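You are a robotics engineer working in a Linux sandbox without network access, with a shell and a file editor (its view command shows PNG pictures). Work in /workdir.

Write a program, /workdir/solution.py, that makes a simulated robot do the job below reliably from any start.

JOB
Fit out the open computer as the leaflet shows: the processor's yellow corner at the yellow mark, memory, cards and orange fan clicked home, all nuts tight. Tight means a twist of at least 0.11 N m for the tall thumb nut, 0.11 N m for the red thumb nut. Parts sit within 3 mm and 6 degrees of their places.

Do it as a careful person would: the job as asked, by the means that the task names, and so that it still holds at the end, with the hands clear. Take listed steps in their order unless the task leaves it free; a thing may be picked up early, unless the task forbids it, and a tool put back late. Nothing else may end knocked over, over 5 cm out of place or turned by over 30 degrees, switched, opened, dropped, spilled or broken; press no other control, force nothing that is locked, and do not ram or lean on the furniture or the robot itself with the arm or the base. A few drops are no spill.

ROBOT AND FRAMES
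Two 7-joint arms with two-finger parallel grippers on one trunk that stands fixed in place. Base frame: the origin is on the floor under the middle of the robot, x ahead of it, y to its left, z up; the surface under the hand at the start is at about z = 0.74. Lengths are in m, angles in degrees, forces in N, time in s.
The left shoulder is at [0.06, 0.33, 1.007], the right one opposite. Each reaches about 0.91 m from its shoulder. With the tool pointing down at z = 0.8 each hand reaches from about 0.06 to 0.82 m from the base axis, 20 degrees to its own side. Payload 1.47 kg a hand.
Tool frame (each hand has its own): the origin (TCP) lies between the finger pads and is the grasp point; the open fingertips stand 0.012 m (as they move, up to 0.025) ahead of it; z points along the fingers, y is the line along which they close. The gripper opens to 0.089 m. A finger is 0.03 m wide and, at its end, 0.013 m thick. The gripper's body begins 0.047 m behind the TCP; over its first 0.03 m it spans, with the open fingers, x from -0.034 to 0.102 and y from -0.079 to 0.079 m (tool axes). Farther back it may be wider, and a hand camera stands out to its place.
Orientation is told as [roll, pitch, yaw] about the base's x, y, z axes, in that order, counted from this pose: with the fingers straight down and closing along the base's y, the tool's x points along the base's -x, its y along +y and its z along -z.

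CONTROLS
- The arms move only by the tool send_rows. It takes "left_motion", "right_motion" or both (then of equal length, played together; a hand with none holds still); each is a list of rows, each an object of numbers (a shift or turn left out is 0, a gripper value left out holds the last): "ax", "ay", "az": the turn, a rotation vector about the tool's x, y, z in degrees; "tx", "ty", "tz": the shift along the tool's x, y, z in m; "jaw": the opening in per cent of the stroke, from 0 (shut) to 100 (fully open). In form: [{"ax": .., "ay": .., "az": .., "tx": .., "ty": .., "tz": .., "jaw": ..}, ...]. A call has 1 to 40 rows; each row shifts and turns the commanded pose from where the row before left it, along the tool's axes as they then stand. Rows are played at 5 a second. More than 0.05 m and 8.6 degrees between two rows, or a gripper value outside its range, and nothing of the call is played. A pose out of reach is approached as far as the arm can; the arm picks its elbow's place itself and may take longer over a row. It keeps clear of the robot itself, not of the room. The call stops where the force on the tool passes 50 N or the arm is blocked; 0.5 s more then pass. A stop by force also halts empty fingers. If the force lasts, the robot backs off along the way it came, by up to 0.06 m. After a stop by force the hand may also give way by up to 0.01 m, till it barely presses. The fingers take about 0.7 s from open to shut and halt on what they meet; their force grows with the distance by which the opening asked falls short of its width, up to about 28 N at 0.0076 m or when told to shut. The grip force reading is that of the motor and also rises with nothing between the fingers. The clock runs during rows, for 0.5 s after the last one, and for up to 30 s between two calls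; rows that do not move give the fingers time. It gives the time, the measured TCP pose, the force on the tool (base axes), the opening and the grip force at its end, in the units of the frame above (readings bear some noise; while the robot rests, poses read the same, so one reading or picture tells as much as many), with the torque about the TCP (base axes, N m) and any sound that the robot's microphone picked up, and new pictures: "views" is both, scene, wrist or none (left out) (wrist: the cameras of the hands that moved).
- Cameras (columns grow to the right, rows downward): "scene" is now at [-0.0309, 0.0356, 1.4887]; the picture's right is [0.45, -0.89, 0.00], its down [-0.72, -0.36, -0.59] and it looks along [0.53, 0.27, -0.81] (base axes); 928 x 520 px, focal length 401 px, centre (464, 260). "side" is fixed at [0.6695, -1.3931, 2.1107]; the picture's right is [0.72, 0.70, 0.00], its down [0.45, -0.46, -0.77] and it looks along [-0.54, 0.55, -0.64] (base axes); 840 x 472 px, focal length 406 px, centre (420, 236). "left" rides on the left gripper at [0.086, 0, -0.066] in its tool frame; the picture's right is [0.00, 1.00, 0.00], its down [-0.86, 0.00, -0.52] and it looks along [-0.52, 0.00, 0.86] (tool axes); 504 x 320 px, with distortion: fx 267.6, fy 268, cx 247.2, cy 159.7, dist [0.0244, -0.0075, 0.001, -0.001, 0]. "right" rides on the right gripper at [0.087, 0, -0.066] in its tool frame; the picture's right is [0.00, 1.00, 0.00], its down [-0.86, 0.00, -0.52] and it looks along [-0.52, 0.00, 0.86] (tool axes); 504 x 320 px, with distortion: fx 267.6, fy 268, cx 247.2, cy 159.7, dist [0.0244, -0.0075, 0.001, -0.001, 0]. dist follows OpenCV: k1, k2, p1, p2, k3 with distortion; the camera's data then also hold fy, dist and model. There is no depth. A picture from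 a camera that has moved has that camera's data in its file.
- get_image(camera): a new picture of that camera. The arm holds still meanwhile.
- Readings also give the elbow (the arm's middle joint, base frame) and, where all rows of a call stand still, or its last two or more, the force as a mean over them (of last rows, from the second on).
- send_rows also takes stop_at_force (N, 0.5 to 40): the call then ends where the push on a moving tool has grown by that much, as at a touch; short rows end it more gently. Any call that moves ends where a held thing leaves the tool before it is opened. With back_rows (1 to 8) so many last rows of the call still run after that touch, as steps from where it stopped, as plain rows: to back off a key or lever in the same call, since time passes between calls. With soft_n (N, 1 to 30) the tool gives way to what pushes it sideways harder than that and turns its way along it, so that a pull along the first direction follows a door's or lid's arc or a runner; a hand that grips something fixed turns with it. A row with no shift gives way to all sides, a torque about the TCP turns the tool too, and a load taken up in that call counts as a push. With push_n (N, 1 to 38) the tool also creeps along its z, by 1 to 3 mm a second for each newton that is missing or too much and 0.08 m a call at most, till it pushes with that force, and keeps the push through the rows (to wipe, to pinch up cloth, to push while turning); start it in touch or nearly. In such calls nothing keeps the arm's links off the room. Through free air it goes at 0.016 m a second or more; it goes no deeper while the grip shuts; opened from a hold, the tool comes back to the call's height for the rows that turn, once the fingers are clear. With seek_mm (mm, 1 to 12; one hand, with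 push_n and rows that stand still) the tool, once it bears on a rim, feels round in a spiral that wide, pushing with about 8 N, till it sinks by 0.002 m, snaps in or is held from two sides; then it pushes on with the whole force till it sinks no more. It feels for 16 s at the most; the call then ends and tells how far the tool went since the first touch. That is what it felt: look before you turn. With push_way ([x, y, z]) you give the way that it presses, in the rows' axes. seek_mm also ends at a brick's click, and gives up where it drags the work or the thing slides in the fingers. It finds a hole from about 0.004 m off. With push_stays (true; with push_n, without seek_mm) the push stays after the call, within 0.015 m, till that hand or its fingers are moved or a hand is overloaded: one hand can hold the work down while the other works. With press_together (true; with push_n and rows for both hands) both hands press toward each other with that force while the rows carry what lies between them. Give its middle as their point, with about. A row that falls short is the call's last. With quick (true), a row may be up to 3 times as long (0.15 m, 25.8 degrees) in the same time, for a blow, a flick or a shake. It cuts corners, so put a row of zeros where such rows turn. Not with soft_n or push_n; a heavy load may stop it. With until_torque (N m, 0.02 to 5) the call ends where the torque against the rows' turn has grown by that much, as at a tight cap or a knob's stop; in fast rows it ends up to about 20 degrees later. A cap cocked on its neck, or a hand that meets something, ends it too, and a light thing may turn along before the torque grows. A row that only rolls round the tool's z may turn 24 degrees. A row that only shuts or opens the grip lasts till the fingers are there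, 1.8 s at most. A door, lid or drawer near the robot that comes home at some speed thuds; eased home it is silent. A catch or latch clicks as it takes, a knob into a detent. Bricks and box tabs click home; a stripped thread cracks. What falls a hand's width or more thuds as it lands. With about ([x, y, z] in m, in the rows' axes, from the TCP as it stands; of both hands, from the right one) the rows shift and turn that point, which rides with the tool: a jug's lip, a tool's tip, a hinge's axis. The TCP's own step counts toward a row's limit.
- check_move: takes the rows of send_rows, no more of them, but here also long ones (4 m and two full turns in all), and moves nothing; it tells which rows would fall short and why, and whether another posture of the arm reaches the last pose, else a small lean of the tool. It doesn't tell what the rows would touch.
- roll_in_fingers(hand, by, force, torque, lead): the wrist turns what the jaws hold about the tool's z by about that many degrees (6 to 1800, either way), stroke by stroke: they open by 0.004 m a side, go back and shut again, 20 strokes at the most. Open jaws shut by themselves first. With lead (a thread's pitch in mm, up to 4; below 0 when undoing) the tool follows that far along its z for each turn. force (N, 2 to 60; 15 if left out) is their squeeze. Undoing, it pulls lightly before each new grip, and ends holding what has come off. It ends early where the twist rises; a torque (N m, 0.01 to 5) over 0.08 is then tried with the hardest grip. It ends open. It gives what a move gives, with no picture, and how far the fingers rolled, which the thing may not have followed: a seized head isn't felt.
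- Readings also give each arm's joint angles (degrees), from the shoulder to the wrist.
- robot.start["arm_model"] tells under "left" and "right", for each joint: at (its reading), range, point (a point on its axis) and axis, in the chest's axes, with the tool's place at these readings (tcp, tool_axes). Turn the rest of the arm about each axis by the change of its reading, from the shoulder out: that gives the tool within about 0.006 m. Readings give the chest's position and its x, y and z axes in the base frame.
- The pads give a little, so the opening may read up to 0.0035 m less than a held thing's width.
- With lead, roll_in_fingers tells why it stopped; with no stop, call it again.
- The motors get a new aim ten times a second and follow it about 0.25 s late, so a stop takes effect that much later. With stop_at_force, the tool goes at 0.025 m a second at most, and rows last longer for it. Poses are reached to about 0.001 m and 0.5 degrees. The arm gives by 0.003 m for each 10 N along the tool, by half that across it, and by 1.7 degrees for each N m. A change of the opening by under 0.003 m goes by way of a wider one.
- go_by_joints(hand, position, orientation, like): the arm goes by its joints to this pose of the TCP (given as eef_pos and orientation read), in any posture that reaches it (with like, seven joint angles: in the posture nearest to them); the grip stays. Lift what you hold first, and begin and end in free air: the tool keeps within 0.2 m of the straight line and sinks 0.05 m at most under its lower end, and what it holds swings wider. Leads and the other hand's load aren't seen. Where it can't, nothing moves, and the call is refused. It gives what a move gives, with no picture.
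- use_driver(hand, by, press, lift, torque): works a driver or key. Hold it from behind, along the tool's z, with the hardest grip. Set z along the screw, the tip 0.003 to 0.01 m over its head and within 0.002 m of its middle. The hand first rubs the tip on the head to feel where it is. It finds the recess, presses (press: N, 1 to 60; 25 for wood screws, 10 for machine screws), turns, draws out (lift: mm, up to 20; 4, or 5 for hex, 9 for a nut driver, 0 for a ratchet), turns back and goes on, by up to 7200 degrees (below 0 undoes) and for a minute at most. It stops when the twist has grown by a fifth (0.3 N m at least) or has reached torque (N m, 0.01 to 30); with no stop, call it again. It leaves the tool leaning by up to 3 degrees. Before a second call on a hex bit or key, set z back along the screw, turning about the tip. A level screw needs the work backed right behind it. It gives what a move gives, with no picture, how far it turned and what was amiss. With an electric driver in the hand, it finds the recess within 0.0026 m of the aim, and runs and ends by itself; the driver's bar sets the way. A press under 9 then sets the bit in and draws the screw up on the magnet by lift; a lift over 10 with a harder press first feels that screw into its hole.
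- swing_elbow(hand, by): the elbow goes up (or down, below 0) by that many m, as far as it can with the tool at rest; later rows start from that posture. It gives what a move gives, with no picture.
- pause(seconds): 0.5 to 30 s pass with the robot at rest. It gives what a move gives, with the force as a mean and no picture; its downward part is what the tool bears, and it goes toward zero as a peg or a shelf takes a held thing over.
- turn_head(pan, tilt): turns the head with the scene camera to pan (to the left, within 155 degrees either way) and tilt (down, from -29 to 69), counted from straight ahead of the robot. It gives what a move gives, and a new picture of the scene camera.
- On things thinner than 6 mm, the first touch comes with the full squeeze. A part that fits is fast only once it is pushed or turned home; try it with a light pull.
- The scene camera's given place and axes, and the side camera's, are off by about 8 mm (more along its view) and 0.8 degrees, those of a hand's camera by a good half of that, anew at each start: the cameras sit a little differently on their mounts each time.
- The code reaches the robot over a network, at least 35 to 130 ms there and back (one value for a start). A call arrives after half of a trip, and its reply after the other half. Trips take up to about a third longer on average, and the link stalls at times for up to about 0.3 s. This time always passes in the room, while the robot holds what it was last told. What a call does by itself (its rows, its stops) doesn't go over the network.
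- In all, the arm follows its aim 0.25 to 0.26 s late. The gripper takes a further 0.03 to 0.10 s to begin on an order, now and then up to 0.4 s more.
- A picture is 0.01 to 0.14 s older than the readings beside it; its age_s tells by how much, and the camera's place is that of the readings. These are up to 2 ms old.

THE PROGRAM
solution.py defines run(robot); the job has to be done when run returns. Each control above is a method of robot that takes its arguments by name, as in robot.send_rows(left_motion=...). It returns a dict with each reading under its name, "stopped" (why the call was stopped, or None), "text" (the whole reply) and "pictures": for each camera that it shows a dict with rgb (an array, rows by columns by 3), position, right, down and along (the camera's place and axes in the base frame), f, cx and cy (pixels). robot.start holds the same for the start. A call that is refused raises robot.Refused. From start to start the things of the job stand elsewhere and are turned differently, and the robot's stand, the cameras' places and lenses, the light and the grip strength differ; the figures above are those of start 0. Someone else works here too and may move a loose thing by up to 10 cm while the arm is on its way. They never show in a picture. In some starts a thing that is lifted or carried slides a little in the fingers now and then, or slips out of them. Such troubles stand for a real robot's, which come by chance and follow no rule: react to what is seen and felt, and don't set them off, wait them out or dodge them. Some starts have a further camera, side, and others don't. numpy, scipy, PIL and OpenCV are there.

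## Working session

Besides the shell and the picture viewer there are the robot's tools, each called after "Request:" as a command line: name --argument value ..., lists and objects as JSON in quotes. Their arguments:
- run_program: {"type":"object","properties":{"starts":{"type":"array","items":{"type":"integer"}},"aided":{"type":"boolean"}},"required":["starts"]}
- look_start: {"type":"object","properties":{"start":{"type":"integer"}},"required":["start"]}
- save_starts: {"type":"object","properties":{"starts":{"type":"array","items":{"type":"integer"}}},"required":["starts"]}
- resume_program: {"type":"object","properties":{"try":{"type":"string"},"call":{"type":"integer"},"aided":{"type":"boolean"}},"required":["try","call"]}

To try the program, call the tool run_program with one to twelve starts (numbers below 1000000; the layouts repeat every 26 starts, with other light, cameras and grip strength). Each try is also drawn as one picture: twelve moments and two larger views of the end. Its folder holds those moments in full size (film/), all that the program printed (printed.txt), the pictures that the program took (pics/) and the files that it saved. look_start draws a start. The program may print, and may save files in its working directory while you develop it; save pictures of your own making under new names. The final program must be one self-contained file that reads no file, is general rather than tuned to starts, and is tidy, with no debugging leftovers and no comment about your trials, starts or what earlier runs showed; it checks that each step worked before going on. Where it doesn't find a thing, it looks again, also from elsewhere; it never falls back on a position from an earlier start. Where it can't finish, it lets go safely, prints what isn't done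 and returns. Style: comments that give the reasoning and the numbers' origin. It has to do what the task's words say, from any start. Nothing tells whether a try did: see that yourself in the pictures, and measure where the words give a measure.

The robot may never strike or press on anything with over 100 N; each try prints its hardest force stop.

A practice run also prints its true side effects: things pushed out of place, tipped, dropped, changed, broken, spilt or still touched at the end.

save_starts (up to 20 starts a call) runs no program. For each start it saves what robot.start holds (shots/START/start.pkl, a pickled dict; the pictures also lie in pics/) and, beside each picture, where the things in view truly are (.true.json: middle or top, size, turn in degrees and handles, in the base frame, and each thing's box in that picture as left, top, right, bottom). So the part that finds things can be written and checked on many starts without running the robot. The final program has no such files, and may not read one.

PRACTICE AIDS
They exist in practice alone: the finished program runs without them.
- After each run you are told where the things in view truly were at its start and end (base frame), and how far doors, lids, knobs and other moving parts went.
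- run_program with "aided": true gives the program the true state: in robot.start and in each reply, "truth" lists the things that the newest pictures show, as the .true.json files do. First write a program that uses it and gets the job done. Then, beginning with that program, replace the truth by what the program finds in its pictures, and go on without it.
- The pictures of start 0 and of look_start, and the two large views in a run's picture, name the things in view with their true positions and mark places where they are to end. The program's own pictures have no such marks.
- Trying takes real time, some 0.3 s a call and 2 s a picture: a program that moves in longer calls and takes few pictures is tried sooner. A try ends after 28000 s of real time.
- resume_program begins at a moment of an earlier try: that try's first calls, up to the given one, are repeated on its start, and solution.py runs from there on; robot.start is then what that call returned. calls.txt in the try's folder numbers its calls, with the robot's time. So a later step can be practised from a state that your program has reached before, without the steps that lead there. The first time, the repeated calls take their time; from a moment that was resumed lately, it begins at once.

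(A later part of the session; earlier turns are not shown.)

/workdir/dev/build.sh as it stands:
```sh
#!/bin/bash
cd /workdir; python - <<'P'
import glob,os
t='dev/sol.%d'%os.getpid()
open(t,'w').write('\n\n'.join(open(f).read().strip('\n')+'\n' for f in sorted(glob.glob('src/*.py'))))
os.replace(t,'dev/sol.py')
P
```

```bash
cd /workdir && ls && wc -l src/* && cat dev/mk.sh && cat dev/mode_steps.py
```

```text
__pycache__
dev
pics
runs
shots
solution.py
src
start0
tmp
    22 src/00_head.py
   182 src/10_geometry.py
   188 src/20_models.py
    86 src/25_colours.py
    95 src/30_views.py
   117 src/35_fit.py
   247 src/40_search.py
   193 src/50_arms.py
    91 src/55_parts.py
   115 src/60_bench.py
   221 src/62_eyes.py
   176 src/70_plan.py
   403 src/80_work.py
  2136 total
#!/bin/bash
# dev/mk.sh 'steps expression in st' [extra mode file]: solution.py = program + hooks + mode
cd /workdir; dev/build.sh; (cat dev/sol.py dev/hooks.py dev/mode_steps.py; echo "WANTED = lambda st: $1"; [ -n "$2" ] && cat $2) > solution.py; python -m py_compile solution.py
MISHAPS = 5
def dev_run(robot):
    w = Worker(robot); w.eyes.survey()
    _G.short.append('lost:' + ','.join(t.model.name[:4] for t in w.bench.things if t.T is None))
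    for k in DEV_STEPS(_ST):
        try: w.do(k)
        except Mishap as m:
            print('FAIL ' + str(m)); w.stand_clear()
            if k < 4: DEV_SKIP.update(range(5))
            if k == 14: DEV_SKIP.update((15, 16))
    w.stand_clear()
DEV_SKIP = set()
def DEV_STEPS(st):
    for k in WANTED(st):
        if k not in DEV_SKIP: yield k
```

```bash
cd /workdir && cat src/00_head.py src/10_geometry.py src/50_arms.py src/55_parts.py
```

```text
"""Fit out the open computer as its leaflet shows.

Every thing on the table has a model made of a few coloured solids.  The hand
cameras are calibrated on the case, the models are fitted to their pictures, and
the same models keep the grippers clear of everything.  Each part is then taken
home in a loop of look, plan, act and check, so a part that was moved, has slid
or has fallen is simply found and planned for again.

Lengths are in mm and poses are 4 x 4 matrices; only class Hand speaks to the
robot, in its metres.
"""
import itertools

import cv2
import numpy as np
from scipy.spatial import ConvexHull
from scipy.spatial.transform import Rotation

cv2.setNumThreads(1)
TABLE = 740.0  # height of the table top, from the task
X, Y, Z = np.eye(3)
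RANDOM = np.random.default_rng(0)
# ------------------------------------------------------------------ geometry

def pose(position=(0, 0, 0), turn=(0, 0, 0)):
    """Pose(s) from position(s) and rotation vector(s) in degrees."""
    position, turn = np.broadcast_arrays(np.asarray(position, float), np.asarray(turn, float))
    T = np.zeros(position.shape[:-1] + (4, 4))
    rotation = Rotation.from_rotvec(turn.reshape(-1, 3).copy(), degrees=True)
    T[..., :3, :3] = rotation.as_matrix().reshape(turn.shape[:-1] + (3, 3))
    T[..., :3, 3] = position
    T[..., 3, 3] = 1
    return T


def spin(axis, degrees):
    return pose(turn=np.multiply.outer(degrees, axis))


def frame(z, y, position=(0, 0, 0)):
    """The pose whose z and y axes are the given perpendicular unit vectors."""
    T = pose(position)
    T[:3, :3] = np.column_stack([np.cross(y, z), y, z])
    return T


def inverse(T):
    out = T.copy()
    out[..., :3, :3] = np.swapaxes(T[..., :3, :3], -1, -2)
    out[..., :3, 3] = -np.einsum('...ji,...j->...i', T[..., :3, :3], T[..., :3, 3])
    return out


def apply(T, points):
    """Points (n, 3) carried by one pose or by each of a stack of poses."""
    return points @ np.swapaxes(T[..., :3, :3], -1, -2) + T[..., None, :3, 3]


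def shifted(T, by):
    out = T.copy()
    out[..., :3, 3] += by
    return out


def nudged(T, step):
    """Pose(s) shifted by step[:3] and turned in place by step[3:], in base axes."""
    out = pose(turn=step[..., 3:]) @ T
    out[..., :3, 3] = T[..., :3, 3] + step[..., :3]
    return out


def turn_of(T):
    """Rotation vector(s) of pose(s), in degrees."""
    flat = Rotation.from_matrix(T[..., :3, :3].reshape(-1, 3, 3)).as_rotvec(degrees=True)
    return flat.reshape(T.shape[:-2] + (3,))


def difference(T, start):
    """The step by which nudged() takes `start` to T."""
    return np.append((T - start)[:3, 3], turn_of(T @ inverse(start)))


def norm(v):
    return np.sqrt(np.einsum('...i,...i', v, v))


def unit(v):
    return v / (norm(v)[..., None] + 1e-12)


def angle(a, b):
    """Angle between unit vectors, in degrees."""
    return np.degrees(np.arccos(np.clip(np.sum(a * b, -1), -1, 1)))


BOX, ROD, WEDGE = range(3)


class Solids:
    """Boxes, rods (round about their z) and wedges (the half of a box at its -x -y corner)."""

    def __init__(self, T, half, kind, paint):
        self.T, self.half, self.kind, self.paint = T, half, kind, paint

    @staticmethod
    def join(many):
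        return Solids(*(np.concatenate([getattr(s, name) for s in many])
                        for name in ('T', 'half', 'kind', 'paint')))

    def __getitem__(self, which):
        return Solids(self.T[which], self.half[which], self.kind[which], self.paint[which])

    def __len__(self):
        return len(self.half)

    def at(self, T):
        return Solids(T @ self.T, self.half, self.kind, self.paint)

    def corners(self):
        signs = np.array(list(itertools.product((-1, 1), repeat=3)))
        return apply(self.T, signs * self.half[:, None])

    def contain(self, points):
        """Whether each point lies inside any of the solids."""
        p = apply(inverse(self.T), points) / self.half[:, None]
        kind = self.kind[:, None]
        return ((np.abs(p).max(-1) < 1) & ((kind != ROD) | (norm(p[..., :2]) < 1))
                & ((kind != WEDGE) | (p[..., 0] + p[..., 1] < 0))).any(0)


def cast(rays, solids):
    """Depth and index (-1 for none) of the first solid on each ray (x, y, 1) from the origin."""
    depth, index = np.full(len(rays), 1e6), np.full(len(rays), -1)
    if not len(rays):
        return depth, index
    # Only rays within the bounds of a solid's projected corners are tested against it.
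    corners = solids.corners()
    ahead = corners[..., 2] > 1
    flat = corners[..., :2] / np.maximum(corners[..., 2:], 1)
    low, high = flat.min(1).astype(np.float32), flat.max(1).astype(np.float32)
    x, y = rays[:, 0].astype(np.float32), rays[:, 1].astype(np.float32)
    near = np.flatnonzero(ahead.any(1) & (low[:, 0] < x.max()) & (high[:, 0] > x.min())
                          & (low[:, 1] < y.max()) & (high[:, 1] > y.min()))
    low, high = low[near], high[near]
    s, r = np.nonzero((x > low[:, :1]) & (x < high[:, :1]) & (y > low[:, 1:]) & (y < high[:, 1:]))
    s = near[s]
    # In a solid's own frame, scaled to the unit cube, a ray is o + t d.
    back = (inverse(solids.T)[:, :3] / solids.half[:, :, None]).transpose(1, 2, 0)
    o = back[:, 3][:, s]
    d = back[:, 0][:, s] * x[r] + back[:, 1][:, s] * y[r] + back[:, 2][:, s] + 1e-12
    middle, reach = -o / d, 1 / np.abs(d)
    enter, leave = (middle - reach).max(0), (middle + reach).min(0)
    k = np.flatnonzero(solids.kind[s] == ROD)
    a = d[0, k] ** 2 + d[1, k] ** 2
    b = -(o[0, k] * d[0, k] + o[1, k] * d[1, k]) / a
    root = np.sqrt(np.maximum(b * b - (o[0, k] ** 2 + o[1, k] ** 2 - 1) / a, 0))
    enter[k], leave[k] = np.maximum(enter[k], b - root), np.minimum(leave[k], b + root)
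    k = np.flatnonzero(solids.kind[s] == WEDGE)
    slope = d[0, k] + d[1, k]
    cut = -(o[0, k] + o[1, k]) / slope
    enter[k] = np.where(slope < 0, np.maximum(enter[k], cut), enter[k])
    leave[k] = np.where(slope > 0, np.minimum(leave[k], cut), leave[k])
    k = np.flatnonzero((enter < leave) & (enter > 0))
    np.minimum.at(depth, r[k], enter[k])
    k = k[enter[k] == depth[r[k]]]
    index[r[k]] = s[k]
    return depth, index


def clearance(moving, poses, fixed, sweep=(0, 0, 0), enough=30.0):
    """For each pose, the gap between `moving` put there and `fixed` (below 0: overlap).

    All solids count as boxes, and `moving` is smeared along its `sweep` vector (base axes).
    The gap is the widest along the 15 separating axes, and is told up to `enough`.
    """
    poses = poses.reshape(-1, 4, 4)
    out = np.full(len(poses), float(enough))
    sweep = np.broadcast_to(np.asarray(sweep, float) / 2, (len(poses), 3))
    T = poses[:, None] @ moving.T
    centre = T[..., :3, 3] + sweep[:, None]
    extent = np.einsum('pmij,mj->pmi', np.abs(T[..., :3, :3]), moving.half) + np.abs(sweep[:, None])
    other = np.einsum('fij,fj->fi', np.abs(fixed.T[:, :3, :3]), fixed.half) + enough
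    near = np.ones(centre.shape[:2] + (len(fixed),), bool)
    for i in range(3):
        near &= np.abs(centre[..., i, None] - fixed.T[:, i, 3]) < extent[..., i, None] + other[:, i]
    pairs = np.argwhere(near)
    for first in range(0, len(pairs), 20000):  # in pieces, to bound the memory
        p, m, f = pairs[first:first + 20000].T
        into = np.swapaxes(fixed.T[f, :3, :3], 1, 2)
        R = (into @ T[p, m, :3, :3]).transpose(1, 2, 0)
        c = np.einsum('nij,nj->in', into, centre[p, m] - fixed.T[f, :3, 3])
        s = np.einsum('nij,nj->in', into, sweep[p])
        a, b, A = fixed.half[f].T, moving.half[m].T, np.abs(R)
        gap = np.maximum((np.abs(c) - np.abs(s) - a - (A * b).sum(1)).max(0),
                         (np.abs((R * c[:, None]).sum(0)) - np.abs((R * s[:, None]).sum(0))
                          - b - (A * a[:, None]).sum(0)).max(0))
        for i, j in itertools.product(range(3), repeat=2):
            u, v, x, y = (i + 1) % 3, (i + 2) % 3, (j + 1) % 3, (j + 2) % 3
            wide = (np.abs(c[v] * R[u, j] - c[u] * R[v, j]) - np.abs(s[v] * R[u, j] - s[u] * R[v, j])
                    - a[u] * A[v, j] - a[v] * A[u, j] - b[x] * A[i, y] - b[y] * A[i, x])
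            length = np.hypot(R[u, j], R[v, j])
            gap = np.maximum(gap, np.where(length > 0.05, wide / np.maximum(length, 0.05), -1e6))
        np.minimum.at(out, p, gap)
    return out
# ----------------------------------------------------------------------- arms
DOWN = np.diag([-1.0, 1, -1, 1])  # the tool at roll, pitch and yaw 0
STROKE = 89.0
MOUNT = pose((86.4, 0, -65.7), -31.14 * Y) @ spin(Z, 90)  # where the robot takes a hand's camera to be


class Mishap(Exception):
    """A step went otherwise than planned; the work loop looks again and plans anew."""


class Refusal(Mishap):
    """The robot would not take an order, and nothing moved."""


def tool_pose(position, angles):
    return pose(position, Rotation.from_euler('xyz', angles, degrees=True).as_rotvec(degrees=True)) @ DOWN


def camera_pose(picture):
    along = unit(np.array(picture['along']))
    return frame(along, unit(np.cross(along, picture['right'])), 1000 * np.array(picture['position']))


def gripper(width):
    return Solids.join([fingers(min(width, STROKE)), PALM, CAMERA])


def limb(start, end, radius):
    way = unit(end - start)
    across = unit(np.cross(way, np.eye(3)[np.abs(way).argmin()]))
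    return rod(ANY, radius, 0, 0, (-radius, norm(end - start) + radius)).at(frame(way, across, start))


class Arm:
    """The kinematics of one arm, from the robot's own model of it."""

    def __init__(self, start, name):
        model = start['arm_model'][name]
        chest = frame(*np.array(start['chest axes'])[[2, 1]], 1000 * np.array(start['chest position']))
        self.at, self.limits = np.array(model['at']), np.array(model['range']).T
        self.points = apply(chest, 1000 * np.array(model['point']))
        self.axes = unit(np.array(model['axis']) @ chest[:3, :3].T)
        self.first = chest @ frame(*np.array(model['tool_axes'])[[2, 1]], 1000 * np.array(model['tcp']))
        self.shoulder, elbow, wrist = self.points[[1, 3, 5]]
        self.roll_sign = np.sign(self.axes[6] @ self.first[:3, 2])
        forearm = self.axes[4] * np.sign(self.axes[4] @ (wrist - elbow))
        # Upper arm, forearm and wrist, each by the index of the last joint that moves it.
        self.limbs = {2: limb(self.shoulder, elbow, 60), 3: limb(wrist - 340 * forearm, wrist, 48),
                      5: limb(wrist, self.first[:3, 3] - 247 * self.first[:3, 2], 45)}

    def links(self, joints):
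        """How each of the seven links is displaced at these joint angles."""
        steps = pose(self.points) @ pose(turn=(joints - self.at)[..., None] * self.axes) @ pose(-self.points)
        return np.stack(list(itertools.accumulate(np.moveaxis(steps, -3, 0), np.matmul)), -3)

    def tool(self, joints):
        return self.links(joints)[..., 6, :, :] @ self.first

    def solids(self, joints):
        links = self.links(joints)
        return Solids.join([solid.at(links[k]) for k, solid in self.limbs.items()])

    def excess(self, tools):
        """How far the poses are out of reach, and the way from the shoulder to their wrists.

        The wrist lies 247 mm behind the TCP and 76 mm off the tool's axis.  The straight arm
        is 649 mm long; 635 leaves the elbow a little bent.
        """
        wrist = tools[..., :3, 3] - 247 * tools[..., :3, 2] - self.shoulder
        along = np.sum(wrist * tools[..., :3, 2], -1)
        return np.hypot(along, norm(np.cross(wrist, tools[..., :3, 2])) - 76) - 635, wrist

    def within_reach(self, tools):
        excess, wrist = self.excess(tools)
        return shifted(tools, -1.1 * np.maximum(excess, 0)[..., None] * unit(wrist * (1, 1, 0)))

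    def postures(self, tools):
        """For each pose, joint angles with three places of the elbow, and their strain (inf: none).

        Five joints set the TCP and the tool's axis (damped least squares); the last one rolls it.
        """
        excess, wrist = self.excess(tools)
        joints = np.tile([[-0.8 * swivel, 17, swivel, 92, 0, 69, 0] for swivel in (0, 25, -25)], (len(tools), 1, 1))
        joints[..., 0] += np.degrees(np.arctan2(wrist[:, 1:2], wrist[:, :1])) * np.sign(self.axes[0, 2])
        goal, free = tools[:, None], np.array([1, 1, 0, 1, 1, 1, 0])[:, None]
        for _ in range(18):
            links = self.links(joints)
            now = links[..., 6:, :, :] @ self.first
            axes = np.einsum('...kij,kj->...ki', links[..., :3, :3], self.axes)
            points = np.einsum('...kij,kj->...ki', links[..., :3, :3], self.points) + links[..., :3, 3]
            J = free * np.concatenate([np.cross(axes, now[..., :3, 3] - points), np.cross(axes, 250 * now[..., :3, 2])], -1)
            miss = goal - now[..., 0, :, :]
            miss = np.concatenate([miss[..., :3, 3], 250 * miss[..., :3, 2]], -1)
            step = np.degrees(np.linalg.solve(J @ np.swapaxes(J, -1, -2) + 100 * np.eye(7), J @ miss[..., None])[..., 0])
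            joints += step / np.maximum(np.abs(step).max(-1, keepdims=True) / 30, 1)
        roll = inverse(self.tool(joints)) @ goal
        joints[..., 6] = self.roll_sign * np.degrees(np.arctan2(roll[..., 1, 0], roll[..., 0, 0]))
        # Rows need some room in every joint, and a wrist that is neither straight nor folded up.
        valid = (norm(miss) < 3) & (np.abs(joints - self.limits.mean(0)) < np.ptp(self.limits, axis=0) / 2 - 12).all(-1)
        strain = (np.abs(joints[..., 2]) / 100 + np.interp(joints[..., 5], (-20, 5, 30, 115, 140), (9, 2, 0, 0, 9))
                  + np.interp(np.abs(joints[..., 4]), (70, 140), (0, 2)) + np.interp(excess, (-25, 0), (0, 0.7))[:, None])
        return joints, np.where(valid & (strain < 9), strain, np.inf)

    def course(self, *tools):
        """As postures, for the first of several stacks of poses that rows have to pass through."""
        joints, strain = (a.reshape(len(tools), -1, *a.shape[1:]) for a in self.postures(np.vstack(tools)))
        return joints[0], np.where(np.ptp(joints, axis=0).max(-1) < 100, strain.mean(0), np.inf)


class Hand:
    """One arm with its gripper and camera.  `readings` is shared by both hands."""

    def __init__(self, robot, name, readings):
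        self.robot, self.name, self.readings = robot, name, readings
        self.arm = Arm(robot.start, name)
        self.aim = self.tool  # the commanded pose, from which rows count
        self.mount, self.gain = MOUNT.copy(), np.ones(3)
        self.load = self.grip = None

    @property
    def tool(self):
        return tool_pose(1000 * np.array(self.readings[self.name + '_eef_pos']), self.readings[self.name + '_orientation'])

    @property
    def joints(self):
        return np.array(self.readings[self.name + '_joint angles'])

    @property
    def width(self):
        return float(np.clip(1000 * self.readings[self.name + '_width'], 0, STROKE))

    def body(self):
        """The gripper and its load, in the tool's frame."""
        return Solids.join([gripper(self.width)] + ([self.load.model.solids.at(self.load.T)] if self.load else []))

    def heard(self, words):
        return words in self.readings['text']

    def hold(self, thing, grip, T):
        self.load, self.grip = thing, grip
        thing.hand, thing.T, thing.seat, thing.fast, thing.views = self, T, None, False, []

    def let_go(self):
        thing, self.load = self.load, None
        thing.hand, thing.T, thing.sure = None, self.tool @ thing.T, False
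        return thing

    def call(self, control, aim=None, **arguments):
        """Give an order that moves this hand, by plan to `aim`; returns whether it was stopped."""
        try:
            self.readings.update(getattr(self.robot, control)(**arguments))
        except self.robot.Refused as reason:
            raise Refusal(f'the robot refused: {reason}') from reason
        stopped = bool(self.readings['stopped'])
        self.aim = self.tool if stopped or aim is None else aim
        if self.load and (self.heard('left the tool') or self.width < self.grip['width'] * 0.4):
            thing = self.let_go()
            thing.lose()
            raise Mishap(f'the {thing.model.name} slipped out of the fingers')
        return stopped

    def send(self, rows, aim=None, **more):
        return self.call('send_rows', aim, **{self.name + '_motion': rows}, **more)

    def go(self, goal, joints):
        angles = Rotation.from_matrix((goal @ DOWN)[:3, :3]).as_euler('xyz', degrees=True)
        if self.call('go_by_joints', goal, hand=self.name, position=(goal[:3, 3] / 1000).tolist(),
                     orientation=angles.tolist(), like=joints.tolist()):
            raise Mishap('the arm was stopped on its way')

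    def follow(self, path, **more):
        """Play rows through these poses; where the tool may give way, its aim is where it ends."""
        steps = inverse(np.vstack([self.aim[None], path[:-1]])) @ path
        rows = [dict(zip(('tx', 'ty', 'tz', 'ax', 'ay', 'az'), row))
                for row in np.hstack([steps[:, :3, 3] / 1000, turn_of(steps)]).tolist()]
        return self.send(rows, None if 'push_n' in more else path[-1], **more)

    def slide(self, goal, touch=None, step=10, **more):
        """Go straight to the goal in rows of `step` mm; returns whether a push of `touch` N stopped it."""
        way = difference(goal, self.aim)
        count = min(int(max(norm(way[:3]) / step, norm(way[3:]) / 6)) + 1, 40)
        path = self.arm.within_reach(nudged(self.aim, np.outer(np.arange(1, count + 1) / count, way)))
        return self.follow(path, **more, **({'stop_at_force': touch} if touch else {}))

    def jaw(self, width):
        self.send([{'jaw': float(min(100 * width / STROKE, 100))}], self.aim)

    def pushing(self, force, way=-Z):
        """The arguments for a call that keeps up this force in this direction (base axes)."""
        return dict(push_n=force, push_way=(way @ self.aim[:3, :3]).tolist())

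    def picture(self):
        return self.robot.get_image(camera=self.name)['pictures'][self.name]
# ------------------------------------------------------------- handling parts
# A grip is the tool's pose in a part's frame.  One on a block under 7 mm high is `thin`:
# there the fingertips feel for what bears the part.
GRIP = np.dtype([('T', float, (4, 4)), ('width', float), ('cost', float), ('thin', bool)])
PAD = np.array([(x, 0, z) for x in np.arange(-14, 15, 2) for z in np.arange(-29, 0, 2)])  # from the tip


def pinch(model, across, sides, x, y, z, depths=(9, 14, 22, 32), spins=(0,)):
    """Grips that close along `across` on this block of the model and come in from its `sides`."""
    block = box(ANY, x, y, z)
    half, middle = block.half[0], block.T[0, :3, 3]
    width, grips = 2 * half @ np.abs(across), []
    for side in sides:
        along = np.cross(across, side)
        deep, long = 2 * half @ np.abs(side), half @ np.abs(along)
        offsets = (0,) if long < 12 or deep < 5 else np.array([0, -1, 1]) * (8 if long < 28 else long - 16)
        for depth, lean, offset, sign in itertools.product(
                set(np.minimum(depths, deep - (1.5 if deep < 7 else 3))), np.radians(range(-60, 61, 15)), offsets, (1, -1)):
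            tip = frame(along * np.sin(lean) - side * np.cos(lean), sign * across,
                        middle + side * (deep / 2 - depth + 14 * abs(np.sin(lean))))
            pad = apply(tip, PAD) - middle
            pad = pad[pad @ side < deep / 2]
            shift = along * (offset - np.mean(pad @ along))
            area = 4 * np.sum(np.abs((pad + shift) @ along) < long)
            cost = 60 / np.sqrt(area) + abs(offset) / 50 + abs(lean) / 2  # a wide patch holds best
            grips.append((shifted(tip, shift) @ pose(-fingertip(width) * Z), width, cost, deep < 7))
    grips = np.array(grips, GRIP)
    grips = grips[clearance(gripper(width + 1), grips['T'], model.solids, -60 * grips['T'][:, :3, 2]) > 0.15]
    grips, count = np.tile(grips, len(spins)), len(grips)
    grips['T'] = spin(Z, np.repeat(spins, count)) @ grips['T']
    return grips


class Kind:
    """How one kind of part is handled.

    pinches  the arguments of pinch() for each block that can be gripped
    rests    its axes that may point up when it is put down on the table
    depth    how far it sinks into its place, in mm
    push     the force that seats it, in N; with `clicks`, until it clicks
    fall     from how far above its seat it may be let go, in mm
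    lean     the most that the tool may lean while putting it in, in degrees
    turns    the turns about z under which it fits its place alike
    twins    other turns under which it looks and fits alike
    """

    def __init__(self, model, pinches, rests, depth, push=6, clicks=False, fall=1.5, lean=45, turns=(0, 180), twins=()):
        self.grips = np.concatenate([pinch(model, *arguments) for arguments in pinches])
        self.grips['cost'] -= self.grips['cost'].min()
        self.depth, self.push, self.clicks, self.fall, self.lean = depth, push, clicks, fall, lean
        self.turns, self.twins = spin(Z, turns), pose(turn=[0 * Z, *twins])
        self.rests = np.array([at_rest(Thing(model, inverse(frame(up, np.roll(up, 2))))) for up in rests])
        self.round = len(turns) > 4
        self.pairs = None  # the cost of a handover from each grip to each other one, once it is needed


AXES = (Z, -Z, X, -X, Y, -Y)
ABOUT_Y, ROUND = AXES[:4], range(0, 180, 30)
KINDS = {model: Kind(model, *arguments, **more) for model, arguments, more in (
    (PROCESSOR, ([(across, (Z, -Z), 19, 19, 2.25) for across in (X, Y)], (Z, -Z), 4),
     dict(push=3, fall=4, lean=0, turns=(0,))),
    (SINK, ([(across, (Z, -Z), 27, 27, (-11, 17.6), (14, 22)) for across in (X, Y)], (Z, -Z), 8.5), dict(lean=30)),
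    (TALL_NUT, ([(Y, (Z, X, -X), 8.7, 8.7, (7, 23), (22,), ROUND)], (Z, X), 6), dict(lean=0, turns=range(0, 360, 30))),
    (RED_NUT, ([(Y, (Z,), 10.5, 10.5, (-4.5, 9.5), (22,), ROUND), (Y, (-Z, X, -X), 10.5, 10.5, (-10, 9.5), (22,), ROUND)],
               (Z, -Z, X), 6), dict(lean=0, turns=range(0, 360, 30))),
    (TOP_FAN, ([(across, (Z, -Z), 29.7, 29.7, 9.4, (14,)) for across in (X, Y)], AXES, 5),
     dict(push=15, clicks=True, lean=30, turns=(0, 90, 180, 270))),
    (MEMORY, ([(X, (Z,), 3.1, 42, (-9, 16.5), (14, 20)), (X, (-Z, Y, -Y), 3.1, 66.2, (-9, 16.5), (14, 20)),
               (Z, (X, -X), 3.1, 66.2, 16.5)], (X, -X), 4),
     dict(push=15, clicks=True, lean=30)),
    (NETWORK, ([(Y, (Z, -Z, X), (-1.9, 24), (-1.6, 6.4), (-2.4, 23.3), (14, 22)),
                (X, (-Y,), (-36.5, 24), (-1.6, 4.8), (-2.4, 23.3)), (X, (Y,), 36.5, (-4, 6.4), 24),
                (Z, (Y,), (2, 23.2), (-4, 6.4), (-32, 28))], (-Y,), 4), dict(push=15, clicks=True, turns=(0,))),
    (GRAPHICS, ([(Y, (Z, -Z, X), (-42, 52), (-8.4, 6.4), (-20, 24.6), (14, 22, 32)),
                 (Z, (-Y,), (-42, 52), (-8.3, 4.8), (-20, 24.6), (14,)),
                 (Z, (Y,), (-33.9, 49.1), (-6, 6.4), (-32, 27.7))], (Y, -Y), 4), dict(push=15, clicks=True, turns=(0,))),
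    (CASE_FAN, ([(X, (Z, Y, -Y), 12.4, 29.5, 29.6, (14, 22, 32)), (Y, (Z, X, -X), 12.4, 29.5, 29.6, (14, 22))], AXES, 20),
     dict(fall=3, twins=(90 * X, 180 * X, -90 * X))),
    (DISK, ([(Y, ABOUT_Y, 50, 4.75, 35, (14, 22, 32)), (Z, (Y, -Y), 50, 4.75, 35)], (Y, -Y), 25), dict(fall=9)),
    (BAR, ([(X, (Z, -Z), 9, 60, 5.05), (Z, (X, -X), 9, 40, 5.05, (14,))], ABOUT_Y, 16), dict(fall=3, twins=(180 * X,))),
    (SUPPLY, ([(Y, ABOUT_Y, 74.8, 20.05, 41, (22, 32, 42)), (Z, (Y, -Y), 74.8, 20.05, 41, (32,))], AXES, 17), dict(fall=3)))}

# The leaflet's steps: each part with the place of its middle in the case's frame.  Of the disks
# the middle one goes first, while there is still room for the fingers on both sides of it.
STEPS = [(model, pose(home)) for model, home in (
    (PROCESSOR, (*SOCKET, 17)), (SINK, (*SOCKET, 37)), (TALL_NUT, (-31, 7.6, 50)), (TALL_NUT, (-131, 7.6, 50)),
    (TOP_FAN, (*SOCKET, 60.5)), (MEMORY, (-1.7, 7.6, 31)), (MEMORY, (22.3, 7.6, 31)),
    (NETWORK, (-124.7, -118.4, 46)), (GRAPHICS, (-88.5, -74.3, 46)),
    (CASE_FAN, (121.3, -16.4, 37)), (CASE_FAN, (121.3, -92.9, 37)),
    (DISK, (94.3, 69.7, 42)), (DISK, (94.3, 45.7, 42)), (DISK, (94.3, 93.7, 42)), (BAR, (66.3, 69.7, 82)),
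    (RED_NUT, (66.3, 21.5, 97)), (RED_NUT, (66.3, 117.9, 97)), (SUPPLY, (-80.8, 102, 48)))]
```

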